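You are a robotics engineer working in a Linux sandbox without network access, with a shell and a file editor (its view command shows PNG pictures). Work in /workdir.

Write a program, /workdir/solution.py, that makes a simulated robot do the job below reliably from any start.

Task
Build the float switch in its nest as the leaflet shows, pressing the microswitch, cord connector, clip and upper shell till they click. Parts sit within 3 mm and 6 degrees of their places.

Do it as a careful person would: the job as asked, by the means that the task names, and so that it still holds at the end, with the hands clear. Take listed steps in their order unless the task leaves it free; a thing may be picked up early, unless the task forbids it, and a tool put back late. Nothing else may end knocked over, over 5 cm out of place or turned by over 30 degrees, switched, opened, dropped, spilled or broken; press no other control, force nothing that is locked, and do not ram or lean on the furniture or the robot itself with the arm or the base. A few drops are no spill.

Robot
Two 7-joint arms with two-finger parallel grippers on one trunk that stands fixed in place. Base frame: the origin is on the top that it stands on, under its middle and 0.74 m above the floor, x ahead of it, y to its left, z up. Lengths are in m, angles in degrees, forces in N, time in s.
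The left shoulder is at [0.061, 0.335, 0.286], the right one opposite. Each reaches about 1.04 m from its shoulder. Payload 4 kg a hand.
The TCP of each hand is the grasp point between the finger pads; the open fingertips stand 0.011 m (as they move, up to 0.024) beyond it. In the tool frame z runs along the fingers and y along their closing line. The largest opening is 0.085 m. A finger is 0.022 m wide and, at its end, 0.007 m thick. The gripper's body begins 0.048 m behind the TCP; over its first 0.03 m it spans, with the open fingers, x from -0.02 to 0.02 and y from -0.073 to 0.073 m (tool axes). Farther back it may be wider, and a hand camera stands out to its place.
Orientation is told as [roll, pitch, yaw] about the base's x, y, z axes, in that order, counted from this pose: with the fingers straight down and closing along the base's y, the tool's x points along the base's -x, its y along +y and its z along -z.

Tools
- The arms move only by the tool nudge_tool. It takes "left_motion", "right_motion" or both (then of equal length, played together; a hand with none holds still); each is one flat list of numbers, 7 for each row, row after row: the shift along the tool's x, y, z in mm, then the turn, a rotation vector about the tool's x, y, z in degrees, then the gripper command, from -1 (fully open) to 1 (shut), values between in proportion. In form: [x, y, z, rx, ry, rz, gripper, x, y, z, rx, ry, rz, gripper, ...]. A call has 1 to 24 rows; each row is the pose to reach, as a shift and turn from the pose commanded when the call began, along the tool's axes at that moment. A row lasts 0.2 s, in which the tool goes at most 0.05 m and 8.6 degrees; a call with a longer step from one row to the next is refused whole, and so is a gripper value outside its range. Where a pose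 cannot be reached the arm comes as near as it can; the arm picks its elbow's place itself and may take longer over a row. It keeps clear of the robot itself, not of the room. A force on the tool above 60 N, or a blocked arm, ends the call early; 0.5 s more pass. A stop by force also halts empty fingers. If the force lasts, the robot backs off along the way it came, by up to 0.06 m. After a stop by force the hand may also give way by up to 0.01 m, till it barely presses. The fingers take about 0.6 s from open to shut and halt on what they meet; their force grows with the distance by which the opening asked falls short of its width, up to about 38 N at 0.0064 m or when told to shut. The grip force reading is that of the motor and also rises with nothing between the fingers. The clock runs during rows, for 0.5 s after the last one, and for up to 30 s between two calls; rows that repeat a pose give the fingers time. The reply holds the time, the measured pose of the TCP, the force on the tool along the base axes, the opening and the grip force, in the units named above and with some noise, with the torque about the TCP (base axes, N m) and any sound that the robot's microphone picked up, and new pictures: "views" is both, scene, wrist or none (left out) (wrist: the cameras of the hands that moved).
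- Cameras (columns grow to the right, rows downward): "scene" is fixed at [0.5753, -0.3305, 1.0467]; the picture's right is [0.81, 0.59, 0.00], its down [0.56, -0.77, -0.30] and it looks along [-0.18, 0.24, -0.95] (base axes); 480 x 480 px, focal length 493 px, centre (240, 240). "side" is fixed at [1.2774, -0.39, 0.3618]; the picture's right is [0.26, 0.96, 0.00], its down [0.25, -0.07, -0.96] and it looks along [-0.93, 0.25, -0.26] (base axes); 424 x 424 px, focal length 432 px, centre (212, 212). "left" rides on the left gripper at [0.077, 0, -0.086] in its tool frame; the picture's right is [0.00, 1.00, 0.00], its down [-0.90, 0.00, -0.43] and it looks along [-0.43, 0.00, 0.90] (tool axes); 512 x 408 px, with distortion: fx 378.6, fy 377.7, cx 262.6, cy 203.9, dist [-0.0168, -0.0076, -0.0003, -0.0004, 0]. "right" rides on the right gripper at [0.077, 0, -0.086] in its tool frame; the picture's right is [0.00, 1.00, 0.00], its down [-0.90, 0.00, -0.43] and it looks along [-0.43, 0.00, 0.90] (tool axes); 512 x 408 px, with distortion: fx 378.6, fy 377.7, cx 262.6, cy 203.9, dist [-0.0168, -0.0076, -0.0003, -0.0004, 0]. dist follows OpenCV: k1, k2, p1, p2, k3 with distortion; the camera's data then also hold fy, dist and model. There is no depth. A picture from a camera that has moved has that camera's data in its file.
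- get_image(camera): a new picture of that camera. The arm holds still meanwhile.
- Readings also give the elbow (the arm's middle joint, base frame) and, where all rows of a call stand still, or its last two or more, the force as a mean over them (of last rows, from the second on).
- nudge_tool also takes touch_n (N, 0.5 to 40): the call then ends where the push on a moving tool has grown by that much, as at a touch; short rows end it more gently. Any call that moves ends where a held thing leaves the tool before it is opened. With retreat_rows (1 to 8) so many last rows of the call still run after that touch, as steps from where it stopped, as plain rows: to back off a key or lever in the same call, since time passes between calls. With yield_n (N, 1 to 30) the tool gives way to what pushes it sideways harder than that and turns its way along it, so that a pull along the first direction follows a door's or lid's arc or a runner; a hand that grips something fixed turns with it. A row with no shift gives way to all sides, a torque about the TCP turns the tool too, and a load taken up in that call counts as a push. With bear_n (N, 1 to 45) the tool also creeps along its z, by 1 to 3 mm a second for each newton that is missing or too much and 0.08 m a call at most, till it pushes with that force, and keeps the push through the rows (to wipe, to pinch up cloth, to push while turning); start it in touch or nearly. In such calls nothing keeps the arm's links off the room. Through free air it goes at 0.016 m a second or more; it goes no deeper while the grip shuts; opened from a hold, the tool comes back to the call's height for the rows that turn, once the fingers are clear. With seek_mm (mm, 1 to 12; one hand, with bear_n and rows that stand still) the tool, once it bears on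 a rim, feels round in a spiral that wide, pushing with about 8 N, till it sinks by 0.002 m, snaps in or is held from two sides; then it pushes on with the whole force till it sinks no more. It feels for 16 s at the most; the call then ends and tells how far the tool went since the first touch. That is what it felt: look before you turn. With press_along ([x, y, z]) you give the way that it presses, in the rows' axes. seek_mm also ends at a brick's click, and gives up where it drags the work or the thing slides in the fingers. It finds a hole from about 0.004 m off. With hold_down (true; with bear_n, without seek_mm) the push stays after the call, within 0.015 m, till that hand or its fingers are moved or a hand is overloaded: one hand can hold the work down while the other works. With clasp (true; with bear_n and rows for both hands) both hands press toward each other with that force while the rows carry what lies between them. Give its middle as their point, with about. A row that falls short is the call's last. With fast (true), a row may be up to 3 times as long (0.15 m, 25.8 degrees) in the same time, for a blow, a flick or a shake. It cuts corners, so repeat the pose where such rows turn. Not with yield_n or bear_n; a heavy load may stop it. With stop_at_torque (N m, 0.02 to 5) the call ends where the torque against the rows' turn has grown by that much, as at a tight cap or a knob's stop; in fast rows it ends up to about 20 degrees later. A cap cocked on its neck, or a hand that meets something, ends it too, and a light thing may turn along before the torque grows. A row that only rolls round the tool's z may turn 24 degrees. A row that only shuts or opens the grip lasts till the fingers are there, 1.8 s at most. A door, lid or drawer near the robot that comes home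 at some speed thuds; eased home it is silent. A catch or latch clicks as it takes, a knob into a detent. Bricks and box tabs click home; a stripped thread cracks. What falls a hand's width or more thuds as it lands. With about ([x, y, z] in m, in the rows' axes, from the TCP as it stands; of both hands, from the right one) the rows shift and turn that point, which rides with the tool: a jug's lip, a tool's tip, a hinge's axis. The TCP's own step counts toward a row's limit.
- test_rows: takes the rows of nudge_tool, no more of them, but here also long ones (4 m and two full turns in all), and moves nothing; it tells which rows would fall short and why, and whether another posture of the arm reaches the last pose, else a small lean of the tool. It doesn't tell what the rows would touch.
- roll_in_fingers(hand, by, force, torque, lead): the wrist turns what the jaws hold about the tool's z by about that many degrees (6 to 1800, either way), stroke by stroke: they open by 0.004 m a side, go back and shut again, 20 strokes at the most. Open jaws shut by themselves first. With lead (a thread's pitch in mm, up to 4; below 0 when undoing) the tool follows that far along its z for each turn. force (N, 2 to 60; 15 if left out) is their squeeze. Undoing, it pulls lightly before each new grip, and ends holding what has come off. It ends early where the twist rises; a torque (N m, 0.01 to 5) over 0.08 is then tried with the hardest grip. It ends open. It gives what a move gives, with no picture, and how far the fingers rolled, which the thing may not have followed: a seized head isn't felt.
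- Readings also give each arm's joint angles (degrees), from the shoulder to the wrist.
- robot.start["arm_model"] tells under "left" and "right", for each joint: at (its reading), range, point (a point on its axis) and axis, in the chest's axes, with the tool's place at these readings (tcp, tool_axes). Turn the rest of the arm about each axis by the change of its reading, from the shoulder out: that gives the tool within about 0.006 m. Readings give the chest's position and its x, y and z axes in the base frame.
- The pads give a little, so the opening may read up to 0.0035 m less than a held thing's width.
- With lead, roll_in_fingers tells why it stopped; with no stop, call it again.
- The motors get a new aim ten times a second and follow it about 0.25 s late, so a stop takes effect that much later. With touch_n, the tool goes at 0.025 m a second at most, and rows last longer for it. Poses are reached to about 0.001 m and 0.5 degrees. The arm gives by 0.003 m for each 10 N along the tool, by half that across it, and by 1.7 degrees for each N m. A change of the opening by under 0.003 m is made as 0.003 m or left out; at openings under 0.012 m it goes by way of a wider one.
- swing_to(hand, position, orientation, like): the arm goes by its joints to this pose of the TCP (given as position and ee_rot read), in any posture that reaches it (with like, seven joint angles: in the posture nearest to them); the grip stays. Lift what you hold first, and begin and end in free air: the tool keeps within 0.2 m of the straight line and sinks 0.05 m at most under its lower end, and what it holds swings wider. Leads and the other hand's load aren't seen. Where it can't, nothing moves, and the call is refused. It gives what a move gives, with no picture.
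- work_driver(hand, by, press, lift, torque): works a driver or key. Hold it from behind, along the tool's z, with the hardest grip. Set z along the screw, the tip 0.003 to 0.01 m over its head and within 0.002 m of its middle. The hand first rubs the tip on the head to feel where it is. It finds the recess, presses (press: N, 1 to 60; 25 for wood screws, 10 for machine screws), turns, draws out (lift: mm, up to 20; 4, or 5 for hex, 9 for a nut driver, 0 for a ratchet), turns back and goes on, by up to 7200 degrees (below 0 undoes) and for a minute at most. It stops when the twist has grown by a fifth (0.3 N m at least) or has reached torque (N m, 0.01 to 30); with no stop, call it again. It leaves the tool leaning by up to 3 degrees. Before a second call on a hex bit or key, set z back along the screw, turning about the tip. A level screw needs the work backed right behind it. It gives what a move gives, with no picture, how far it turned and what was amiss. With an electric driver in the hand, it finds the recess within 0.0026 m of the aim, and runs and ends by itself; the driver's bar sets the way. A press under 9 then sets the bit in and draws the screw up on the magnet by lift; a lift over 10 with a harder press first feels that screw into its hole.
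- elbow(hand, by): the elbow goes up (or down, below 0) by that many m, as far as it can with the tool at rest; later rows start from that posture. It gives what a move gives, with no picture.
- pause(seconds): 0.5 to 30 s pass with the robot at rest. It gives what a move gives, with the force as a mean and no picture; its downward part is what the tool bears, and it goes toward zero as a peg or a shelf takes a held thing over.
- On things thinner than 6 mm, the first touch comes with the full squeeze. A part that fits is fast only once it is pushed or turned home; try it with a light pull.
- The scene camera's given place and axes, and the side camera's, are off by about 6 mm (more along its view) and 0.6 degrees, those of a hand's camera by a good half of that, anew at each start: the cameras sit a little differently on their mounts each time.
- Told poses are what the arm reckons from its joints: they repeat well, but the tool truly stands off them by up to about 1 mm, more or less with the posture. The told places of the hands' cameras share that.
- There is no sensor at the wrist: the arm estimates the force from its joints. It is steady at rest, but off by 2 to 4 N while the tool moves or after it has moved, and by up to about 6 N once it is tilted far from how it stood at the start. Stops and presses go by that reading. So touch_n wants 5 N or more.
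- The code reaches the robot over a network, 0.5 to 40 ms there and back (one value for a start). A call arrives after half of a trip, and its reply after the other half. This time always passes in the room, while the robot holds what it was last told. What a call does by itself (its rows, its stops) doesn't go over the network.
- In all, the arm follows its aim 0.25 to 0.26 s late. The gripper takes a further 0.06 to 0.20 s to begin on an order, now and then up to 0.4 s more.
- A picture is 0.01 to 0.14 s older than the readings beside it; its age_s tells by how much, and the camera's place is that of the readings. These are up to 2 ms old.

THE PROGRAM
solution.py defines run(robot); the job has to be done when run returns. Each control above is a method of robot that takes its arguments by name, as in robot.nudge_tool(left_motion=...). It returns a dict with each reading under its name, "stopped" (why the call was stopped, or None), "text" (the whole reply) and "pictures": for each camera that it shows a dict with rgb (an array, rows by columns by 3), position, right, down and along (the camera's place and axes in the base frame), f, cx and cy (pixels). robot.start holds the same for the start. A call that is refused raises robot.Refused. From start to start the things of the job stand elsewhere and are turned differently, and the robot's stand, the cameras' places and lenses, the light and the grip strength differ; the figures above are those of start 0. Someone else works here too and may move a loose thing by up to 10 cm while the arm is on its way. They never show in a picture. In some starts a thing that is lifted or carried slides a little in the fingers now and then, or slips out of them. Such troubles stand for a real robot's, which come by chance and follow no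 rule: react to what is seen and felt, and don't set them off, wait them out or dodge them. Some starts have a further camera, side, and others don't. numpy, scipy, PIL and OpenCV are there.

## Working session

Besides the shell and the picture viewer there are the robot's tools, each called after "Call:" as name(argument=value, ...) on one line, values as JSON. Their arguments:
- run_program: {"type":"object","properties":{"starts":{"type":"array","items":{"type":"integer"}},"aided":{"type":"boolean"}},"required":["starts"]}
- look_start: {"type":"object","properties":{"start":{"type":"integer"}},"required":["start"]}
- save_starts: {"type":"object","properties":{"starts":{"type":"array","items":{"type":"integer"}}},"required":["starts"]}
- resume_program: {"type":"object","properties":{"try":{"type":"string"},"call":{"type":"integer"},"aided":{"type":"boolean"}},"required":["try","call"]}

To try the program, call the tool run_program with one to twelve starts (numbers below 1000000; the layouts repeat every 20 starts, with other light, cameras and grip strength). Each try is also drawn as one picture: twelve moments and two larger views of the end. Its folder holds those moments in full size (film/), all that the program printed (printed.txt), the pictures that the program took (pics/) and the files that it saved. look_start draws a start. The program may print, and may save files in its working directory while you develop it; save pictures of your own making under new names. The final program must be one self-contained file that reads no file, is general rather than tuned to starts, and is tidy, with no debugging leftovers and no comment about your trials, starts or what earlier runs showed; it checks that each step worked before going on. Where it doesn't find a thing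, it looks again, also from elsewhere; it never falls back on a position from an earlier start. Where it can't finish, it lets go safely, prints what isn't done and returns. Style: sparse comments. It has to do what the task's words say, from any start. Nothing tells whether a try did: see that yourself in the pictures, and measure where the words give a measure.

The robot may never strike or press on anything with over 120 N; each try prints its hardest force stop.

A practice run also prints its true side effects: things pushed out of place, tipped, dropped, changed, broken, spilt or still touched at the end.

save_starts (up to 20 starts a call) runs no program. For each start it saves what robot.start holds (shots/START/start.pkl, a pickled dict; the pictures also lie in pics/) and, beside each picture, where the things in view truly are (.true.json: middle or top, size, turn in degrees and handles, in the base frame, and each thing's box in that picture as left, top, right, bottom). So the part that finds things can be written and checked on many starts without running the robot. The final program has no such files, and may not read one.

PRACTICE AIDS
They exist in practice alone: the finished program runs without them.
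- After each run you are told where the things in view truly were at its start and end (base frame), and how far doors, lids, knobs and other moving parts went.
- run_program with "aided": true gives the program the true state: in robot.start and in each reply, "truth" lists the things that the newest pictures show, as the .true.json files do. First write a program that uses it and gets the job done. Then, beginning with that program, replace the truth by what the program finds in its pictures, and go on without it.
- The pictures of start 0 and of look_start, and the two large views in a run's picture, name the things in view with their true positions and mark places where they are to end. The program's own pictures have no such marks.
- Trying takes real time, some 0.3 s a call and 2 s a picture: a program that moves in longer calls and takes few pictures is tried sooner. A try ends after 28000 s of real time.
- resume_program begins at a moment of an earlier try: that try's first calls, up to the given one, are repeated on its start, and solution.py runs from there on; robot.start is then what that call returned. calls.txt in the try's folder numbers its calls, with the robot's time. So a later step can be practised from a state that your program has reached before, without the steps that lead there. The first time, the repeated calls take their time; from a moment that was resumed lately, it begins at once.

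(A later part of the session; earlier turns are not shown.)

```bash
cd /workdir && cat src/35_chart.py src/40_arm.py
```

```text
class Chart:
    """A picture laid flat on the bench, as brightness, redness and blueness relative to the bench's own."""
    CELL = 0.002

    def __init__(self, view, spheres, faces=()):
        corners = view.ground(oblong(0, view.size[0], 0, view.size[1]))[:, :2]
        self.origin = np.clip(corners.min(0), (-0.25, -0.9), (1.0, 0.6))
        far = np.clip(corners.max(0), self.origin + 0.05, (1.1, 0.7))
        x, y = np.meshgrid(*(np.arange(a, b, self.CELL) for a, b in zip(self.origin, far)))
        pts = np.dstack([x, y, np.full(x.shape, 0.009)])
        uv = view.project(pts.reshape(-1, 3)).reshape(*x.shape, 2)
        self.known = view.inside(uv, 2) & (view.sample(view.covered(spheres, faces), uv) == 0)
        coarse = self.CELL * view.f[0] / max(view.pose[2, 3], 0.05)
        rgb = cv2.GaussianBlur(view.rgb, (0, 0), 0.45 * coarse) if coarse > 1.5 else view.rgb
        colour = log_colour(view.sample(rgb, uv))
        bench = bench_colour(colour[self.known])
        plain = self.known & (np.linalg.norm((colour - bench) * [0.08, 1, 1], axis=2) < 0.05)
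        self.colour = colour - bench - self.mean(colour - bench, plain, 0.018, 0.02)
        self.odd = np.clip(np.linalg.norm(self.colour * [0.25, 1, 1], axis=2) / 0.05 - 1, 0, 1)
        self.pts = pts

    def mean(self, image, where, size, floor=1e-3):
        w = where.astype(np.float32)
        total, weight = (cv2.GaussianBlur(m, (0, 0), size / self.CELL) for m in (image * w[..., None], w))
        return total / (weight + floor)[..., None]

    def band(self, image, inner, outer):
        """The mean of an image over a ring round each cell, and how much of that ring is in sight."""
        n = int(outer / self.CELL) + 1
        r = np.hypot(*np.mgrid[-n:n + 1, -n:n + 1]) * self.CELL
        kernel = ((r >= inner) & (r <= outer)).astype(np.float32)
        w = self.known.astype(np.float32)[..., None]
        sums = cv2.filter2D(np.dstack([np.atleast_3d(image) * w, w]), -1, kernel / kernel.sum(),
                            borderType=cv2.BORDER_CONSTANT)
        return sums[..., :-1] / (sums[..., -1:] + 1e-3), sums[..., -1]

    def spots(self, part):
        """Places that look like a part, as (misfit, position), the likeliest first."""
        core, seen = self.band(self.colour, 0, part.core)
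        around, seen_around = self.band(self.odd, part.radius + 0.004, part.radius + 0.01)
        misfit = part.mismatch(core) + (4 * around[..., 0]) ** 2 + 6 * (1 - seen) + 2 * (1 - seen_around)
        misfit = cv2.GaussianBlur(np.where(seen > 0.3, misfit, 50).astype(np.float32), (0, 0), 0.6)
        lowest = (misfit == ndimage.minimum_filter(misfit, int(2 * part.radius / self.CELL) + 7)) & (misfit < 16)
        found = []
        for row, column in zip(*np.nonzero(lowest)):
            n = int(part.radius / self.CELL)
            near = np.s_[max(row - n, 0):row + n + 1, max(column - n, 0):column + n + 1]
            w = np.exp((misfit[row, column] - misfit[near]) / 3)
            found.append((float(misfit[row, column]), np.tensordot(w, self.pts[near]) / w.sum() * [1, 1, 0]))
        return sorted(found, key=lambda spot: spot[0])

    def pattern(self, image, patches, yaws, allowed=lambda pts, yaw: True):
        """Where weighted polygons (mm) best match an image that runs from -1 to 1: a pose and a score."""
        image = cv2.blur((image * self.known).astype(np.float32), (2, 2))[::2, ::2]
        pts, cell = self.pts[::2, ::2], 2 * self.CELL / MM
        n = int(max(np.linalg.norm(p, axis=1).max() for p, _ in patches) / cell) + 1
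        best = (np.eye(4), -1.0)
        for yaw in yaws:
            kernel = np.zeros((4 * (2 * n + 1),) * 2, np.float32)
            for polygon, weight in patches:
                corners = 4 * (polygon @ turn(z=yaw)[:2, :2].T / cell + n) + 1.5
                cv2.fillPoly(kernel, [np.round(corners).astype(np.int32)], weight)
            kernel = cv2.resize(kernel, (2 * n + 1,) * 2, interpolation=cv2.INTER_AREA)
            score = cv2.filter2D(image, -1, kernel / np.abs(kernel).sum(), borderType=cv2.BORDER_CONSTANT)
            score = score * allowed(pts, yaw)
            if score.max() > best[1]:
                x, y, _ = pts.reshape(-1, 3)[score.argmax()]
                best = (shift(x, y) @ turn(z=yaw), float(score.max()))
        return best

    def nest(self):
        bright = np.clip(self.colour[..., 0] / 0.12 - 1.2, -1, 1)
        patches = [(oblong(-92, 102, -62, 62), -1), (oblong(-80, 90, -50, 50), 1), (egg(SHELL, 7), -2), (egg(SHELL), 0)]
        T, _ = self.pattern(bright, patches, range(0, 360, 8))
        return self.pattern(bright, patches, heading(T) + np.r_[-6:7:2, 174:187:2])

    def leaflet(self, nest):
        """The middle of the leaflet's foot, with +y toward its back."""
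        light, red, blue = np.moveaxis(self.colour, 2, 0)
        paper = np.clip(np.minimum(light / 0.12 - 1.2, (0.055 - blue) / 0.02), -1, 1)
        patches = [(oblong(-230, 230, -25, 15), -1), (oblong(-210, 210, 0, 15), 1.7)]

        def faces_nest(pts, yaw):
            across, depth = np.moveaxis((pts - nest[:3, 3]) @ turn(z=yaw)[:3, :2], 2, 0)
            return (0.06 < depth) & (depth < 0.45) & (np.abs(across) < 0.35)

        T, _ = self.pattern(paper, patches, range(0, 360, 4), faces_nest)
        return self.pattern(paper, patches, heading(T) + np.arange(-3, 4), faces_nest)


# ---------------------------------------------------------------- arms

def hand_spheres(opening):
    """Spheres (x, y, z, radius in the tool frame) that cover the gripper and its cameras."""
    half = opening / 2
    rows = [(0, 0, -0.125, 0.045), (0, 0, -0.08, 0.043), (0.077, 0, -0.092, 0.028), (0.05, 0, -0.12, 0.025),
            (0.05, 0.025, -0.165, 0.032), (0.05, -0.025, -0.165, 0.032), (-0.05, 0, -0.11, 0.028)]
    for s in (-1, 1):
        rows += [(0, s * (half + 0.005), 0.005, 0.013), (0, s * (half + 0.012), -0.02, 0.017),
                 (0, s * (half * 0.5 + 0.033), -0.055, 0.022)]
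    return np.array(rows)


MAST = np.array([(0, 0, 0.03, 0.06), (0.055, 0, 0.09, 0.04), (-0.08, 0, 0.1, 0.05), (-0.1, 0, 0.72, 0.11)]
                + [(-0.005 - 0.2 * z, 0, z, 0.035) for z in np.arange(0.1, 0.7, 0.04)])


def gap(a, b):
    """Least distance between two sets of spheres."""
    return (np.linalg.norm(a[:, None, :3] - b[None, :, :3], axis=2) - a[:, None, 3] - b[None, :, 3]).min()


class Chain:
    """Kinematics of one arm in the base frame."""

    def __init__(self, start, side):
        m = start['arm_model'][side]
        chest = frame(np.array(start['chest axes'], float).T, start['chest position'])
        self.mirror = 1 if side == 'right' else -1
        self.at = np.array(m['at'], float)
        self.low, self.high = np.array(m['range'], float).T
        self.point = apply(chest, m['point'])
        self.axis = unit(np.array(m['axis'], float) @ chest[:3, :3].T)
        self.tool = chest @ frame(Rotation.from_matrix(np.array(m['tool_axes']).T).as_matrix(), m['tcp'])
        self.K = np.array([np.cross(np.eye(3), a) for a in self.axis])
        self.K2 = self.K @ self.K
        self.foot = self.point[0, :2]

    def forward(self, q):
        a = np.radians(q - self.at)[:, None, None]
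        steps = np.eye(3) + np.sin(a) * self.K + (1 - np.cos(a)) * self.K2
        R, t = np.eye(3), np.zeros(3)
        pts, axes = np.empty((7, 3)), np.empty((7, 3))
        for i in range(7):
            pts[i], axes[i] = R @ self.point[i] + t, R @ self.axis[i]
            R = R @ steps[i]
            t = pts[i] - R @ self.point[i]
        return frame(R, t) @ self.tool, pts, axes

    def solve(self, T, swivel=0.0, seed=None):
        """Elbow-up joint angles for a tool pose, with the third joint at swivel; None if out of reach."""
        wrist = T[:3, 3] - 0.3095 * T[:3, 2]
        out = wrist - [*self.foot, self.point[1, 2]]
        span = np.linalg.norm(out)
        if not 0.247 < span < 0.728:
            return None
        if seed is None:
            j1 = self.mirror * math.degrees(math.atan2(out[1], out[0]))
            j4 = 180 - math.degrees(math.acos((0.2758 - span ** 2) / 0.2645))
            j2 = math.degrees(math.acos(out[2] / span) - math.acos((0.0783 + span ** 2) / (0.8416 * span)))
            j7 = wrap(self.mirror * heading(T) - j1)
            seed = [j1, j2, 0, j4, 0, 180 - j2 - j4, j7]
        q = np.array(seed, float)
        free = np.arange(7) != 2
        for _ in range(60):
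            q[2] += np.clip(swivel - q[2], -10, 10)
            now, pts, axes = self.forward(q)
            e = np.r_[T[:3, 3] - now[:3, 3], 0.3 * np.radians(rotvec(T @ inv(now)))]
            if np.linalg.norm(e) < 1e-4 and q[2] == swivel:
                q[6] = wrap(q[6])
                return q if self.within(q) else None
            J = np.vstack([np.cross(axes, now[:3, 3] - pts).T, 0.3 * axes.T])[:, free]
            dq = J.T @ np.linalg.solve(J @ J.T + 2e-5 * np.eye(6), e)
            q[free] += np.degrees(dq * min(1, 0.3 / np.abs(dq).max()))
        return None

    def within(self, q):
        margin = np.array([5, 5, 5, 1, 5, 3, 8])
        return bool(np.all(q > self.low + margin) and np.all(q < self.high - margin))

    def spheres(self, q, opening=0.085):
        """Spheres over the base, the links and the hand, and the tool's pose."""
        T, pts, _ = self.forward(q)
        base = np.array([(*self.foot, z, 0.055) for z in np.arange(0.03, 0.32, 0.045)])
        links = [np.c_[np.linspace(pts[a], pts[b], n)[1:], np.full(n - 1, r)]
                 for a, b, n, r in ((1, 3, 9, 0.058), (3, 5, 8, 0.053), (5, 6, 5, 0.046))]
        hand = hand_spheres(opening)
        hand[:, :3] = apply(T, hand[:, :3])
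        return base, np.vstack(links), hand, T


class Arm:
    """One arm: its readings, its camera, straight moves of the tool and planned swings."""

    def __init__(self, cell, side):
        self.cell, self.side = cell, side
        self.chain = Chain(cell.robot.start, side)
        self.grip, self.load, self.held, self.skew = -1.0, None, None, None
        self.mount, self.calibrated = np.eye(4), False
        self.offsets = [np.zeros(3)]
        self.view(cell.robot.start['pictures'][side])
        self.offsets.pop(0)
        self.aim = self.pose

    def read(self, key):
        return np.array(self.cell.last[f'{self.side}_{key}'], float)

    @property
    def offset(self):
        """The told TCP stands a little off the told camera, which agrees better with the pictures."""
        return np.mean(self.offsets, axis=0)

    @property
    def pose(self):
        return shift(*self.read('position') - self.offset) @ turn(*self.read('ee_rot')) @ DOWN

    @property
    def joints(self):
        return self.read('joint angles')

    @property
    def width(self):
        return float(self.read('width'))

    @property
    def other(self):
        return next(a for a in self.cell.arms if a is not self)

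    def view(self, picture):
        view = View(picture, self)
        self.offsets.append(self.read('position') - view.tool[:3, 3])
        return view

    def look(self):
        return self.view(self.cell.robot.get_image(camera=self.side)['pictures'][self.side])

    def calibrate(self):
        """Finds how the camera sits on the hand from its pictures of the finger pads."""
        found = []
        for width in (0.07, 0.055, 0.04, 0.025, 0.06, 0.045, 0.03):
            self.open(width)
            view, pads = self.look(), pad_model(self.width)
            view.fingers = view.fingers[:0]
            _, T = search(view, pads, [view.tool @ shift(z=z * MM) for z in range(-12, 13, 4)], 0.014, level=False)[0]
            T, share = fit([view], pads, T, (5, 5, 5, 0.35, 0.35, 0.35), view.tool, spreads=(4, 3, 2, 1.3, 1, 0.8, 0.8))
            mount = inv(CAMERA) @ inv(T) @ view.pose
            note('mount', self.side, mount[:3, 3] / MM, rotvec(mount), share)  # dbg
            if share > 0.45:
                found.append(np.r_[mount[:3, 3], np.radians(rotvec(mount))])
            if len(found) == 4:
                self.mount, self.calibrated = twist(np.median(found, axis=0)), True
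                return
        raise Trouble(f'the {self.side} camera does not show its fingers')

    def check(self):
        stopped = self.cell.last['stopped']
        if self.load and self.width < self.load.width - 0.005:
            part, self.load = self.load, None
            part.pose, part.spot = None, self.pose[:3, 3] * [1, 1, 0]
            raise Trouble(f'the {part.name} slipped out of the fingers')
        if stopped and 'as was asked' not in stopped:
            self.aim = self.pose
            raise Trouble(stopped)

    def arrive(self):
        """In free air the commanded pose, which rows count from, is near the measured one."""
        off = inv(self.aim) @ self.pose
        if np.linalg.norm(off[:3, 3]) > 0.0018 or np.linalg.norm(rotvec(off)) > 0.9:
            note('NOTE resync', pose_text(off))  # dbg
            self.aim = self.pose

    def rows(self, poses, **options):
        """Plays poses of the tool; tells whether it ran to the end rather than stopping at a touch."""
        steps = [inv(self.aim) @ T for T in poses]
        flat = [float(v) for D in steps for v in (*D[:3, 3] / MM, *rotvec(D), self.grip)]
        stopped = self.cell.call('nudge_tool', **{f'{self.side}_motion': flat}, **options)['stopped']
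        passed = [self.aim] + self.through(poses, 0.0001) if stopped else poses[-1:]
        here = self.pose[:3, 3]
        self.aim = min(passed, key=lambda T: np.linalg.norm(T[:3, 3] - here))
        self.check()
        return not stopped

    def through(self, poses, pace):
        """Poses at most a pace apart that lead from the commanded one through some others."""
        steps = []
        for a, b in zip([self.aim, *poses], poses):
            D = inv(a) @ b
            v = np.r_[D[:3, 3], np.radians(rotvec(D))]
            n = max(1, math.ceil(np.linalg.norm(v[:3]) / pace), math.ceil(np.linalg.norm(v[3:]) / 0.1))
            steps += [a @ twist(v * i / n) for i in range(1, n + 1)]
        return steps

    def play(self, poses, pace, **options):
        steps = self.through(poses, pace) + [poses[-1]]
        return all(self.rows(steps[i:i + 24], **options) for i in range(0, len(steps), 24))

    def rise(self, by, pace=0.02):
        self.play([shift(z=by) @ self.aim], pace)
        self.arrive()

    def approach(self, T):
        """Goes to a pose through what should be free air."""
        if not self.play([T], 0.005, touch_n=9):
            raise Trouble(f'the {self.side} hand met something on its way')
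        self.arrive()

    def feel(self, *poses):
        """Goes slowly through some poses and stops at a touch; tells whether it got to the end."""
        return self.play(poses, 0.001, touch_n=7)

    def open(self, width):
        self.grip, self.load = float(np.clip(1 - width / 0.0425, -1, 1)), None
        self.rows([self.aim] * 2)

    def clearance(self, q, opening=0.085, others=None):
        """Least distance of the arm in a posture from the room, the mast and the other arm."""
        base, links, hand, _ = self.chain.spheres(q, opening)
        body = np.vstack([links, hand])
        others = self.other.joints if others is None else others
        fixed = np.vstack([MAST, *self.other.chain.spheres(others)[:3]])
        return min(gap(body, fixed), gap(hand, base), self.cell.room_gap(body))

    def path_clear(self, a, b, floor, opening, need):
        n = max(2, int(np.abs(b - a)[:6].max() / 3), int(abs(b[6] - a[6]) / 12))
        for q in np.linspace(a, b, n + 1)[1:]:
            if self.chain.forward(q)[0][2, 3] < floor or self.clearance(q, opening) < need:
                return False
        return True

    def level_path(self, a, b):
        """Postures between two others that keep the tool's height as on a straight line."""
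        za, zb = (self.chain.forward(q)[0][2, 3] for q in (a, b))
        mid = (a + b) / 2
        T = self.chain.forward(mid)[0]
        sag = T[2, 3] - (za + zb) / 2
        if abs(sag) < 0.006 + 0.15 * abs(za - zb) or max(abs(a[2]), abs(b[2])) > 50:
            return [b]
        q = self.chain.solve(shift(z=-sag) @ T, mid[2], mid)
        return [b] if q is None else self.level_path(a, q) + self.level_path(q, b)

    def route(self, goal, opening):
        start = self.joints
        ends = [self.chain.forward(q)[0] for q in (start, goal)]
        floor = min(T[2, 3] for T in ends) - 0.012
        need = min(0.012, self.clearance(start, opening) - 0.003, self.clearance(goal, opening) - 0.003)

        def through(vias):
            path = [start]
            for q in [*vias, goal]:
                path += self.level_path(path[-1], q)
            ok = all(self.path_clear(a, b, floor, opening, need) for a, b in zip(path, path[1:]))
            return path[1:] if ok else None

        path = through([])
        if path:
            return path
        rng = np.random.default_rng(0)
        for trial in range(400):
            spread = 0.04 + trial * 0.0008
            vias = []
            for share in ([rng.uniform(0.2, 0.8)] if trial % 3 == 0 else [rng.uniform(0, 0.3), rng.uniform(0.7, 1)]):
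                q = start + share * (goal - start)
                p = self.chain.forward(q)[0][:3, 3] + rng.normal(size=3) * spread * [1, 1, 0]
                p[2] = max(p[2], floor + 0.012) + max(0, rng.normal() * (spread - 0.06))
                via = self.chain.solve(shift(*p) @ DOWN @ turn(z=180), float(np.clip(q[2], -40, 40)))
                if via is None:
                    via = self.chain.solve(shift(*p) @ DOWN @ turn(z=90), float(np.clip(q[2], -40, 40)))
                if via is not None:
                    via[6] = (start[6] if share < 0.3 else goal[6]) if len(vias) or share < 0.3 else q[6]
                    vias.append(via)
            if vias and all(self.clearance(q, opening) > need for q in vias):
                path = through(vias)
                if path:
                    return path
        raise Trouble(f'no free way for the {self.side} arm')

    def swing(self, goal):
        for q in self.route(goal, max(self.width, 0.03)):
            T = self.chain.forward(q)[0]
            rpy = Rotation.from_matrix((T @ DOWN)[:3, :3]).as_euler('xyz', degrees=True)
            self.cell.call('swing_to', hand=self.side, position=(T[:3, 3] + self.offset).tolist(),
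                           orientation=rpy.tolist(), like=q.tolist())
            self.aim = T
            self.arrive()
            self.check()

    def posture(self, poses, opening=0.085, need=0.008, others=None):
        """Joint angles for the first pose, with an elbow that suits all of the poses, and a cost."""
        cost = None
        for swivel in (0, 20, -20, 40, -40):
            qs = []
            for T in poses:
                q = self.chain.solve(T, swivel, qs[-1] if qs else None)
                if q is None or (qs and abs(q[6] - qs[-1][6]) > 90):
                    break
                qs.append(q)
            else:
                room = min(self.clearance(q, opening, others) for q in qs)
                if room > need:
                    return qs[0], abs(swivel) / 40 + max(0, 0.04 - room) / 0.02
                cost = math.inf
        return None, cost

    def rests(self):
        """Folded postures that hold the hand high."""
        turns = (30, 60, 5) if self.side == 'left' else (-55, -20, 10)
        return [np.array([j1, -6, 0, 66, 0, 108, np.clip(self.joints[6], -150, 150)]) for j1 in turns]

    def go(self, goal):
        """Swings to a posture, first rising clear of the bench."""
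        if np.abs(goal - self.joints).max() > 1.5:
            low = self.cell.headroom(self.load) - (self.pose[2, 3] - tip_reach(self.width))
            if low > 0.004:
                self.rise(low)
            self.swing(goal)

    def park(self):
        if self.pose[2, 3] < 0.5:
            self.go(next((q for q in self.rests() if self.clearance(q) > 0.02), self.rests()[0]))
```

```bash
cd /workdir && cat src/50_cell.py
```

```text
# ---------------------------------------------------------------- the bench and what is on it

NEST = Model(nest_solids())
BOLTS = [level(circle(x, y, 5), 12) * MM for x in (-71, 81) for y in (-41, 41)]
SEAT = shift(z=0.008)
SHEET = Model([box(-215, 215, -3, 300, -1, 0)])
SHEET_SLOPE = 63.2
AHEAD = shift(0.35, -0.15)
LOOKOUTS = ((0, 0), (0.22, 0.08), (-0.22, 0.08), (0.2, -0.2), (-0.2, -0.2), (0, 0.1), (0, -0.15))
LYING = (4, 4, 0.5, 0.1, 0.1, 8)


class Cell:
    """The robot, and where the nest, the leaflet and the parts were last seen."""

    def __init__(self, robot):
        self.robot, self.last, self.clicks = robot, robot.start, 0
        self.arms = [Arm(self, 'right'), Arm(self, 'left')]
        self.parts, self.built = leaflet_parts(), []
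        self.nest = self.leaflet = self.scene_fix = self.charts = None

    def call(self, name, **arguments):
        self.last = getattr(self.robot, name)(**arguments)
        trace(self, name, arguments)  # dbg
        self.clicks += sum(line.count('snap') + line.count('click')
                           for line in self.last['text'].splitlines() if line.startswith('heard'))
        return self.last

    def room_gap(self, spheres):
        """Least distance of spheres from the leaflet and the wall behind it."""
        z, radius = spheres[:, 2], spheres[:, 3]
        if self.leaflet is None:
            return (z - radius - 0.24).min()
        across, depth, _ = apply(inv(self.leaflet), spheres[:, :3]).T
        slope = math.radians(SHEET_SLOPE)
        sheet = np.max([z * math.cos(slope) - depth * math.sin(slope), z - 0.27, np.abs(across) - 0.22], axis=0)
        back = self.nest[:2, 1] * np.sign(self.nest[:2, 1] @ self.leaflet[:2, 1])
        wall = max(self.leaflet[:2, 3] @ back + 0.2, *(arm.chain.foot @ back + 0.11 for arm in self.arms))
        return (np.minimum(sheet, wall - spheres[:, :2] @ back) - radius).min()

    def height(self, pts, leave=None, margin=0.002):
        """How high the nest and the parts stand at some places."""
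        things = [apply(self.nest, block) for block in NEST.blocks + BOLTS]
        for part in self.parts:
            if part is not leave and part.pose is not None:
                things += [apply(part.pose, block) for block in part.model.blocks]
            elif part is not leave and part.spot is not None:
                things.append(level(circle(*part.spot[:2], 0.7 * part.radius), part.model.high[2]))
        top = np.zeros(len(pts))
        for corners in things:
            if np.all(corners.min(0)[:2] - margin < pts.max(0)[:2]) and np.all(corners.max(0)[:2] + margin > pts.min(0)[:2]):
                sides = ConvexHull(corners[:, :2]).equations
                inside = (pts[:, :2] @ sides[:, :2].T + sides[:, 2]).max(1) < margin
                top[inside] = np.maximum(top[inside], corners[:, 2].max())
        return top

    def top(self):
        return max([0.0135] + [p.pose[2, 3] + p.model.high[2] for p in self.built])

    def headroom(self, load=None):
        """The height at which the fingertips pass over everything on the bench."""
        return max(self.top(), 0.029) + 0.02 + (load.grip_limit if load else 0.005)

    def body(self, viewer=None):
        """Spheres over the robot, but for the arm that holds the camera."""
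        spheres = [MAST[:-1]]
        for arm in self.arms:
            spheres += arm.chain.spheres(arm.joints, arm.width)[:1 if arm is viewer else 3]
        return np.vstack(spheres)

    def chart(self, view):
        fixed = [] if self.leaflet is None else [SHEET.faces(self.leaflet @ turn(x=SHEET_SLOPE)), *self.covers()]
        return Chart(view, self.body(view.arm) if view.body is None else view.body, fixed)

    def overviews(self):
        """Pictures of the bench: the scene camera's, then a hand camera's from high over one place after another."""
        for arm in self.arms:
            arm.park()
        view = View(self.robot.get_image(camera='scene')['pictures']['scene'])
        view.told, view.body = self.scene_fix @ view.told, self.body()
        yield view
        for x, y in LOOKOUTS:
            try:
                view = self.look_at(apply(AHEAD if self.nest is None else self.nest, (x, y, 0)), 0.3)
            except Trouble:
                continue
            view.body = self.body(view.arm)
            yield view

    def survey(self):
        """Finds the nest, the leaflet and the parts."""
        for arm in self.arms:
            if arm.pose[2, 3] < 0.35:
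                arm.rise(0.36 - arm.pose[2, 3], pace=0.03)
        self.nest = self.leaflet = None
        self.scene_fix, views = np.eye(4), []
        for view in self.overviews():
            views.append(view)
            chart = self.chart(view)
            if self.nest is None:
                nest, score = chart.nest()
                note('nest', pose_text(nest), score)  # dbg
                if score < 0.62:
                    continue
                self.nest, by_scene = nest, view.arm is None
            leaflet, score = chart.leaflet(self.nest)
            note('leaflet', pose_text(leaflet), score)  # dbg
            if score > 0.5:
                self.leaflet = leaflet
                break
        else:
            raise Trouble('the nest and the leaflet are not to be seen')
        close = self.look_at(nest[:3, 3], 0.1)
        options = search(close, NEST, [nest @ turn(z=a) for a in np.r_[-6:7:2, 174:187:2]], 0.03)
        self.nest, share = fit([close], NEST, options[0][1], (4, 4, 1, 0.1, 0.1, 2))
        note('nest', pose_text(self.nest), share)  # dbg
        if share < 0.45:
            raise Trouble('the nest is not where it seemed to be')
        if by_scene:
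            self.scene_fix = shift(*(self.nest - nest)[:2, 3])
            views[0].told = self.scene_fix @ views[0].told
        if view.arm is None:
            self.leaflet = self.scene_fix @ self.leaflet
        self.charts = [self.chart(view) for view in views]
        for part in self.parts:
            spots = sorted((spot for chart in self.charts for spot in chart.spots(part)), key=lambda spot: spot[0])
            part.spot = next((spot for misfit, spot in spots if misfit < 2), None)
            note('spot', part.name, part.spot, [round(m, 1) for m, _ in spots[:3]])  # dbg

    def look_at(self, spot, height=0.07):
        """A hand camera's picture of a place, taken by the arm that gets there most easily."""
        options = []
        for arm in self.arms:
            out = unit(np.r_[spot[:2] - arm.chain.foot, 0])
            for extra, back, tilt in ((0, 0, 0), (0, 0.04, 8), (0.03, 0.07, 20), (0.06, -0.06, -15), (0.08, 0.12, 32)):
                tip = shift(*spot * [1, 1, 0] - back * out + (height + extra) * UP)
                lean_out = twist(np.r_[0, 0, 0, math.radians(tilt) * np.cross(out, UP)])
                found = []
                for yaw in heading(arm.pose @ DOWN) + np.arange(0, 360, 45):
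                    T = tip @ lean_out @ turn(z=yaw) @ DOWN @ shift(0.4 * (height - 0.07), 0, -0.02)
                    q, cost, rest = self.reach(arm, [T], 0.07)
                    if q is not None:
                        travel = np.abs(q - arm.joints).max() / 90 + 0.5 * (arm.other.pose[2, 3] < 0.5)
                        found.append((cost + travel + abs(tilt) / 4, arm, q, rest))
                options += found
                if found:
                    break
        if not options:
            raise Trouble('no hand camera can get there')
        _, arm, q, rest = min(options, key=lambda option: option[0])
        self.bring(arm, q, rest)
        return arm.look()

    def reach(self, arm, poses, opening):
        """A posture for the first of some poses, its cost, and where the other arm is to rest."""
        other = arm.other
        rests = ([other.joints] if other.pose[2, 3] > 0.5 else []) + other.rests()
        for k, rest in enumerate(rests):
            if other.clearance(rest, others=arm.rests()[0]) > 0.01:
                q, cost = arm.posture(poses, opening, others=rest)
                if q is not None:
                    return q, cost + 0.3 * k, rest
                if cost is None:
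                    break
        return None, math.inf, None

    def bring(self, arm, q, rest):
        if np.abs(arm.other.joints - rest)[:6].max() > 2:
            if arm.other.clearance(rest) < 0.01:
                arm.park()
            arm.other.go(rest)
        arm.go(q)
        if not arm.calibrated:
            arm.calibrate()

    def covers(self, leave=None):
        """The faces of the nest and of what is built in it."""
        return [NEST.faces(self.nest)] + [p.model.faces(p.pose) for p in self.built if p is not leave]

    def base(self, part):
        """The built part that another sits in."""
        shell, cage = self.parts[0], self.parts[3]
        return None if part is shell else cage if part.name in ('striker', 'steel ball', 'clip') else shell

    def home(self, part):
        base, home = self.base(part), self.nest @ SEAT @ part.place
        return upright(base.pose @ inv(base.place) @ part.place if base else home, home[2, 3])

    def update(self, view):
        """Measures the nest again, and the shell and the cage, which have some play."""
        arm = view.arm
        hand = [arm.load.model.faces(view.tool @ arm.held)] if arm.load else []
        nest, share = fit([view], NEST, self.nest, (1.5, 1.5, 0.7, 0.05, 0.05, 0.5), others=self.covers()[1:] + hand)
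        text = 'nest moved %s %.2f' % (pose_text(inv(self.nest) @ nest), share)  # dbg
        moved = upright(nest, nest[2, 3]) @ inv(self.nest) if share > 0.4 else np.eye(4)
        self.nest = moved @ self.nest
        for part in self.built:
            part.pose = moved @ part.pose
        for k, part in enumerate(self.built):
            if k in (0, 3):
                T, share = fit([view], part.model, part.pose, (0.7, 0.7, 0.1, 0.05, 0.05, 0.7),
                               others=self.covers(part) + hand, spreads=(2, 1.5, 1, 0.8))
                text += ' / %s %s %.2f' % (part.name, pose_text(inv(self.home(part)) @ T), share)  # dbg
                if share > 0.42:
                    moved = upright(T, part.pose[2, 3]) @ inv(part.pose)
                    for later in self.built[k:]:
                        later.pose = moved @ later.pose
        note(text)  # dbg

    def track(self, view, part, reach):
        """Measures a part again that should be where it was."""
        _, T = search(view, part.model, [part.pose], reach)[0]
        T, share = fit([view], part.model, T, LYING)
        note('track', pose_text(T), share)  # dbg
        if share < 0.25:
            raise Trouble(f'the {part.name} is no longer there')
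        part.pose = shift(*T[:3, 3]) if part.round else T

    def recognise(self, view, part, spot):
        """The pose of a part that stands within 2 cm of a spot, or None."""
        yaws = [0] if part.round else range(0, 360 // len(part.turns), 8)
        best, tried = (None, 0.0), []
        for _, T in search(view, part.model, [shift(*spot[:2]) @ turn(z=yaw) for yaw in yaws], 0.02):
            if len(tried) < 4 and all(abs(wrap(heading(T) - a)) > 20 for a in tried):
                tried.append(heading(T))
                best = max(best, fit([view], part.model, T, LYING), key=lambda result: result[1])
        note('recognise', part.name, best[1], None if best[0] is None else pose_text(best[0]))  # dbg
        return None if best[1] < 0.3 else shift(*best[0][:3, 3]) if part.round else best[0]

    def find(self, part):
        """Measures where a part lies, and the parts that stand close by."""
        for spot in self.places(part):
            view = self.look_at(spot)
            chart = self.chart(view)
            for spot in [s for _, s in chart.spots(part)[:2]] + [spot]:
                part.pose = self.recognise(view, part, spot)
                if part.pose is not None:
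                    part.spot = part.pose[:3, 3]
                    for other in self.parts:
                        if other is not part and other not in self.built:
                            self.notice(view, chart, other, part)
                    return
        raise Trouble(f'the {part.name} is nowhere to be seen')

    def notice(self, view, chart, other, part):
        for misfit, spot in chart.spots(other)[:1]:
            if misfit < 3 and part.radius < np.linalg.norm(spot - part.spot) < part.radius + other.radius + 0.04:
                T = self.recognise(view, other, spot)
                if T is not None:
                    other.pose, other.spot = T, T[:3, 3]

    def places(self, part):
        if part.spot is not None:
            yield part.spot
        for limit in (2.5, 6):
            for view in self.overviews():
                yield from [spot for misfit, spot in self.chart(view).spots(part)[:3] if misfit < limit]
```

```bash
cd /workdir && cat src/60_build.py; cat tools/dbg.py tools/build.py
```

```text
# ---------------------------------------------------------------- handling

Grasp = collections.namedtuple('Grasp', 'cost arm posture rest hold opening direct')
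TILTS = sorted(itertools.product(range(-32, 33, 8), range(-18, 19, 6)), key=lambda t: abs(t[0]) + 2.5 * abs(t[1]))
SEATED = 0.003


class Builder:
    """Takes up the parts and fits them, one after the other."""

    def __init__(self, robot):
        self.cell = Cell(robot)

    def grasps(self, part, pose, tilt, direct):
        """Ways to take a part at a pose; direct ones serve to fit it, too."""
        cell = self.cell
        for spin, flip in itertools.product(part.turns if part.round else [0], (0, 180)):
            for spare, along in ((0.016, 0), (0.008, 0), (0.008, -0.004), (0.008, 0.004)):
                hold = (turn(z=spin) @ shift(part.grip_x + along, 0, part.grip_z if direct else 0.004)
                        @ turn(x=tilt[1], y=tilt[0]) @ turn(z=flip) @ DOWN @ shift(z=-tip_reach(part.width)))
                tips = apply(pose @ hold, np.vstack([finger_points(part.width + s) for s in (0, spare)]))
                hold = shift(z=max(0, (cell.height(tips, part) + 0.001 - tips[:, 2]).max())) @ hold
                corners = apply(hold, [(x, s * part.width / 2, tip_reach(part.width)) for s in SIDES for x in (-0.006, 0.006)])
                if corners[:, 2].reshape(2, 2).min(1).max() <= part.grip_limit:
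                    break
            else:
                continue
            for arm in cell.arms:
                q, cost, rest = cell.reach(arm, self.column(pose @ hold), part.width + spare)
                if q is None:
                    continue
                cost += np.abs(q - arm.joints).max() / 200 + 0.5 * (spare < 0.016) + 0.5 * (along != 0)
                if direct:
                    ends = self.deliveries(arm, part, inv(hold) @ turn(z=spin), q)
                    cost += min([end[0] for end in ends], default=math.inf)
                if cost < math.inf:
                    yield Grasp(cost, arm, q, rest, hold, part.width + spare, direct)

    def deliveries(self, arm, part, held, start):
        """Ways to bring a held part over its place: cost, posture, the other arm's rest and the part's pose in the tool."""
        for held in (held, held @ turn(z=180))[:len(part.turns)]:
            q, cost, rest = self.cell.reach(arm, self.column(self.cell.home(part) @ inv(held)), part.width + 0.01)
            if q is not None:
                yield cost + np.abs(q - start).max() / 200, q, rest, held

    def column(self, T):
        """A pose of the tool with the one above it from which it is approached."""
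        return [shift(z=max(self.cell.headroom() + 0.035 - T[2, 3], 0.03)) @ T, T]

    def best_grasp(self, part):
        flat = lean(part.pose) < 1.5
        for tilt, direct in [((0, 0), True)] * flat + [(tilt, False) for tilt in TILTS]:
            options = list(self.grasps(part, part.pose, tilt, direct))
            if options:
                note('grasp', tilt, direct, [(o.arm.side, round(float(o.cost), 2)) for o in options][:6])  # dbg
                return min(options, key=lambda grasp: grasp.cost)
        raise Trouble(f'no hand can get at the {part.name}')

    def pick(self, part):
        """Finds a part and lifts it; gives the grasp."""
        cell = self.cell
        cell.find(part)
        grasp = self.best_grasp(part)
        arm, hold = grasp.arm, grasp.hold
        cell.bring(arm, grasp.posture, grasp.rest)
        arm.open(grasp.opening)
        cell.track(arm.look(), part, 0.006)
        tips = apply(hold, finger_points(grasp.opening))
        arm.approach(shift(z=part.model.high[2] + 0.006 - tips[:, 2].min()) @ part.pose @ hold)
        cell.track(arm.look(), part, 0.003)
        if not arm.play([part.pose @ hold], 0.002, touch_n=7):
            raise Trouble(f'a finger met something beside the {part.name}')
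        arm.open(0)
        if abs(arm.width - part.width) > 0.0035:
            arm.open(grasp.opening)
            raise Trouble(f'the fingers did not close on the {part.name}')
        view = arm.look()
        held = inv(view.tool) @ part.pose
        if part.round:
            held = held @ turn(z=heading(hold @ DOWN))
        held = turn(x=-math.degrees(math.asin(held[1, 2]))) @ held
        held[1, 3] = 0
        T, share = fit([view], part.model, view.tool @ held, (1, 0.5, 0.2, 0.5, 0.5, 0.1 if part.round else 3))
        arm.load, arm.held, part.pose, part.spot = part, inv(view.tool) @ T, None, None
        arm.skew = self.freely(view, [arm.held])[0] @ inv(arm.held)
        note('gripped', pose_text(T), share, 'width', arm.width, 'in hand', pose_text(hold @ arm.held))  # dbg
        arm.rise(cell.headroom(part) - arm.pose[2, 3] + tip_reach(part.width))
        self.in_hand(arm.look())
        return grasp

    def freely(self, view, guesses):
        """The held part's pose in the tool as a picture alone has it, and the share of its edges found."""
        part = view.arm.load
        pads = view.tool @ shift(z=tip_reach(part.width) - 0.004)
        sigma = (2, 0.3, 2, 0.3, 0.1 if part.round else 5, 0.7)
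        T, share = max((fit([view], part.model, view.tool @ T, sigma, pads) for T in guesses), key=lambda found: found[1])
        return inv(view.tool) @ T, share

    def in_hand(self, view):
        """Measures the held part again, with the skew of the first such measurement taken out; tells whether it has slid."""
        arm, part = view.arm, view.arm.load
        was, pads = arm.skew @ arm.held, shift(z=tip_reach(part.width) - 0.004)
        _, kept = fit([view], part.model, view.tool @ was, (0.1,) * 6, spreads=(1, 1))
        swung = [view.tool @ pads @ turn(y=a) @ inv(pads) @ was for a in ([0] if part.round else range(-32, 33, 4))]
        now, share = self.freely(view, [was, inv(view.tool) @ search(view, part.model, swung, 0.008, level=False)[0][1]])
        moved = np.percentile(np.abs(Edges(view, part.model, view.tool @ was, 0).moved(view.tool @ now)), 90)
        note('in hand', pose_text(inv(was) @ now), 'kept', kept, 'free', share, 'px', moved, arm.width)  # dbg
        slid = share > kept + 0.08 and moved > 0.8
        if slid:
            note('SLID', pose_text(inv(was) @ now), 'kept', kept, 'free', share, 'px', moved, truth_text(self.cell, part))  # dbg
            arm.held = inv(arm.skew) @ now
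        return slid

    def free_places(self, part):
        """Spots of clear bench round the nest."""
        cell = self.cell
        for chart in cell.charts:
            odd, seen = chart.band(chart.odd, 0, part.radius + 0.02)
            for spot in chart.pts[::12, ::12][((odd[..., 0] < 0.01) & (seen > 0.98))[::12, ::12]]:
                around = level(np.vstack([circle(*spot[:2], r) for r in (0.01, part.radius, part.radius + 0.025)]), 0)
                if np.linalg.norm(spot - cell.nest[:3, 3]) < 0.3 and not cell.height(around, part).any():
                    yield spot * [1, 1, 0]

    def set_down(self, arm):
        """Stands the held part on the bench where it can be taken well."""
        cell, part, here = self.cell, arm.load, arm.pose[:3, 3]
        spots = sorted(self.free_places(part),
                       key=lambda p: np.linalg.norm(p - here) + np.linalg.norm(p - cell.nest[:3, 3]) / 2)
        for limit, spot, yaw in itertools.product((1.5, 4, math.inf), spots[:120], (0, 180, 90, 270)):
            pose = shift(*spot) @ turn(z=heading(cell.nest) + yaw)
            q, cost, rest = cell.reach(arm, self.column(pose @ inv(arm.held)), part.width + 0.01)
            if cost < limit and any(g.cost + cost < limit + 1 for g in self.grasps(part, pose, (0, 0), True)):
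                break
        else:
            raise Trouble(f'no room for the {part.name}')
        note('set down at', pose_text(pose))  # dbg
        cell.bring(arm, q, rest)
        self.in_hand(arm.look())
        arm.approach(shift(z=0.012) @ pose @ inv(arm.held))
        self.in_hand(arm.look())
        arm.feel(*(shift(z=z) @ pose @ inv(arm.held) for z in (0.006, -0.002)))
        arm.open(part.width + 0.012)
        part.pose, part.spot = pose, spot

    def proud(self, part, pose):
        """How far the highest corner of a part's foot stands above its place."""
        (x0, y0, _), (x1, y1, _) = part.model.low, part.model.high
        return apply(pose, level(oblong(x0, x1, y0, y1) * 0.9, 0))[:, 2].max() - self.cell.home(part)[2, 3]

    def insert(self, arm):
        """Lowers the held part into its place and lets go of it there."""
        cell, part = self.cell, arm.load
        options = list(self.deliveries(arm, part, arm.held, arm.joints))
        if not options:
            raise Trouble(f'the {part.name} is held the wrong way for the nest')
        _, q, rest, arm.held = min(options, key=lambda option: option[0])
        cell.bring(arm, q, rest)
        above = cell.top() + 0.003 - cell.home(part)[2, 3]
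        depth = 0.0075 if part.round else -0.002 if part.press is None else -0.0005
        for dx, dy in ((0, 0), (0, 0), (-0.7, 0), (0.7, 0), (0, 0.7), (0, -0.7)):
            for look in range(4):
                view = arm.look()
                slid = self.in_hand(view)
                cell.update(view)
                goal = cell.home(part) @ shift(dx * MM, dy * MM)
                note('hover error', pose_text(inv(goal) @ view.tool @ arm.held))  # dbg
                arm.approach(goal @ shift(part.entry, 0, above) @ inv(arm.held))
                if look and not slid:
                    break
            way = [(part.entry, 0.005), (0, 0.0025)] * bool(part.entry) + [(0, depth)]
            arm.feel(*(goal @ shift(x, 0, z) @ inv(arm.held) for x, z in way))
            self.in_hand(arm.look())
            proud = self.proud(part, arm.pose @ arm.held)
            note('down', pose_text(inv(goal) @ arm.pose @ arm.held), arm.read('contact_force'), 'proud', proud / MM)  # dbg
            if proud < SEATED + max(depth, 0):
                break
            arm.rise(above - proud + 0.005)
        else:
            raise Trouble(f'the {part.name} does not go in')
        arm.open(part.width + 0.007)
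        part.pose = cell.home(part)
        cell.built.append(part)
        arm.rise(0.035)
        self.inspect(arm, part)

    def inspect(self, arm, part):
        """Checks that a part sits in its place."""
        cell = self.cell
        view = arm.look()
        cell.update(view)
        T, share = fit([view], part.model, part.pose, (1.5, 1.5, 1.5, 2, 2, 2), others=cell.covers(part))
        note('built', part.name, pose_text(inv(cell.home(part)) @ T), share, truth_text(cell, part))  # dbg

    def press(self, arm, part):
        """Pushes a part down with the shut fingertips, harder and harder, till it clicks."""
        cell, clicks = self.cell, self.cell.clicks
        arm.open(0)
        tool = upright(arm.pose @ DOWN) @ DOWN
        tool[:3, 3] = apply(part.pose, part.press) + tip_reach(0) * UP
        # The arm gives outward under load. The slant cancels that and keeps the loose parts from being jerked about.
        way = -UP - 0.35 * unit(np.r_[tool[:2, 3] - arm.chain.foot, 0]) - 0.1 * cell.nest[:3, 0]
        arm.approach(shift(*-0.007 * way) @ tool)
        idle = arm.read('contact_force')[2]
        arm.feel(shift(*0.004 * way) @ tool)
        note('press touch', pose_text(inv(tool) @ arm.pose), arm.read('contact_force'))  # dbg
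        for depth in np.arange(0.01, 0.05, 0.003):
            arm.play([shift(*depth * way) @ tool], 0.003)
            note('push', depth, arm.read('contact_force'), pose_text(inv(tool) @ arm.pose))  # dbg
            if cell.clicks > clicks or arm.read('contact_force')[2] - idle > 49:
                break
        part.loose = cell.clicks == clicks
        arm.play([shift(*-0.004 * way) @ tool], 0.005)
        arm.rise(0.03)
        arm.open(0.06)
        self.inspect(arm, part)
        if part.loose:
            raise Trouble(f'the {part.name} did not click')

    def fit_part(self, part):
        cell = self.cell
        while part not in cell.built:
            grasp = self.pick(part)
            if grasp.direct:
                clicks = cell.clicks
                self.insert(grasp.arm)
                part.loose &= cell.clicks == clicks
            else:
                self.set_down(grasp.arm)
        if part.loose:
            self.press(min(cell.arms, key=lambda arm: arm.pose[2, 3]), part)

    def run(self):
        cell = self.cell
        cell.survey()
        for part in cell.parts:
            note('=====', part.name, cell.last['time'], len(cell.robot.log))  # dbg
            for attempt in range(4):
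                try:
                    for arm in cell.arms:
                        if arm.load:
                            self.set_down(arm)
                    self.fit_part(part)
                    break
                except Trouble as trouble:
                    note('TROUBLE', trouble, cell.last['time'], len(cell.robot.log))  # dbg
            else:
                return
        for arm in cell.arms:
            arm.park()
        note('ALL DONE')  # dbg


def run(robot):
    Builder(robot).run()


import pickle, time as _time
np.set_printoptions(precision=4, suppress=True, linewidth=170)
def note(*a):
    line = ' '.join(str(round(float(x), 3) if isinstance(x, (float, np.floating)) else x) for x in a)
    with open('notes.txt', 'a') as f: f.write(line + '\n')
    if line.startswith(('TROUBLE', 'ALL DONE', 'END')): print(line[:110], flush=True)
def pose_text(T):
    return '(%.1f %.1f %.1f | %.1f %.1f %.1f)' % (*T[:3, 3] * 1000, *Rotation.from_matrix(T[:3, :3]).as_euler('xyz', degrees=True))
_TRUTH = {}
def truth_text(cell, p):
    t = _TRUTH.get(p.name.replace('clip', 'cage clip'))
    if not t: return ''
    c = apply(inv(cell.nest @ SEAT), t['centre']) * 1000
    return 'TRUE c(%.1f %.1f %.1f) yaw %.0f tilt %s z %s' % (*c, wrap(t['yaw'] - heading(cell.nest)), t['tilt'], t['foot_top_z'])
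_KEYS = ('time', 'left_', 'right_', 'left joints', 'right joints', 'chest', 'picture', 'truth')
def trace(cell, name, a):
    extra = [l for l in cell.last['text'].split('\n') if l and not l.startswith(_KEYS)]
    if extra: note('   [%s t=%.1f]' % (name, cell.last['time']), ' / '.join(extra)[:400])
_run = run
REPLAY = None
class _Spy:
    def __init__(s, robot):
        s.r = robot; s.start = robot.start; s.Refused = robot.Refused; s.log = []; s.old = []
        if REPLAY:
            import glob
            s.start, old = pickle.load(open(glob.glob('/workdir/runs/' + REPLAY[0])[0] + '/log.pkl', 'rb'))
            s.old = old[:REPLAY[1]]
    def __getattr__(s, k):
        def f(**a):
            if len(s.log) < len(s.old):
                k0, a0, o = s.old[len(s.log)]
                if k0 != k: raise SystemExit('replay diverged at %d: %s / %s' % (len(s.log), k0, k))
                if len(s.log) == len(s.old) - 1: note('>>>>> LIVE')
            else:
                o = getattr(s.r, k)(**a)
            for t in o.get('truth', []) or []: _TRUTH[t['name']] = t
            s.log.append((k, a, o))
            return o
        return f
def run(robot):
    spy = _Spy(robot); t0 = _time.time()
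    try:
        _run(spy)
    finally:
        note('END sim time', max([o.get('time', 0) for _, _, o in spy.log] + [0]), 'calls', len(spy.log), 'real', round(_time.time() - t0))
        pickle.dump((dict(spy.start), spy.log), open('log.pkl', 'wb'))
import glob,sys,re
src=''.join(open(f).read() for f in sorted(glob.glob('/workdir/src/*.py')))
if 'final' in sys.argv:
    src=''.join(l for l in src.splitlines(True) if not l.rstrip().endswith('# dbg'))
else:
    src+=open('/workdir/tools/dbg.py').read()
    for f in sys.argv[1:]: src+=open(f).read()
compile(src,'solution.py','exec')
open('/workdir/solution.py','w').write(src); print(len(src.splitlines()),'lines')
```

```bash
cd /workdir && python3 tools/build.py && cp -r src src_020 && ls runs | tail -20 && cat tools/rep.py
```

```text
1499 lines
009_start0
010_start0
011_start0
012_start0
013_start0
014_start1
014_start2
014_start3
014_start4
014_start5
014_start6
015_start2
016_start2
017_start2
018_start2
019_start2
020_start5
020_start7
020_start8
020_start9
import sys,glob,re
# rep.py first last : one block per run with the unusual lines
a=int(sys.argv[1]); b=int(sys.argv[2]) if len(sys.argv)>2 else a
for d in sorted(glob.glob('/workdir/runs/*')):
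    n=int(d.split('/')[-1].split('_')[0])
    if not a<=n<=b: continue
    try: L=open(d+'/notes.txt').read().splitlines()+[l for l in open(d+'/printed.txt').read().splitlines() if not l.startswith(('TROUBLE','ALL','END'))]
    except Exception: continue
    if '>>>>> LIVE' in L: L=L[L.index('>>>>> LIVE'):]
    snaps=sum('heard: snap' in l for l in L)
    print('##',d.split('/')[-1],'DONE' if any('ALL DONE' in l for l in L) else 'NOT DONE','snaps',snaps,[l for l in L if l.startswith('END')][-1:] )
    part=''; last=''; k=0
    for l in L:
        if l.startswith('====='): part=l[6:].rsplit(' ',2)[0]
        odd=l.startswith(('TROUBLE','SLID','Traceback','set down','NOTE')) or 'Error' in l or (l.startswith('   [') and 'as much as was asked' not in l and 'heard: snap' not in l)
        m=re.search(r'proud (\S+)',l)
        if m and float(m[1])>(8.6 if 'ball' in part and 'steel' in part else 2.3): odd=True
        if l.startswith('grasp') and not l.startswith('grasp (0, 0) True'): odd=True
        if odd and k<25: print('   ',part,':',l.strip()[:170]); k+=1
```

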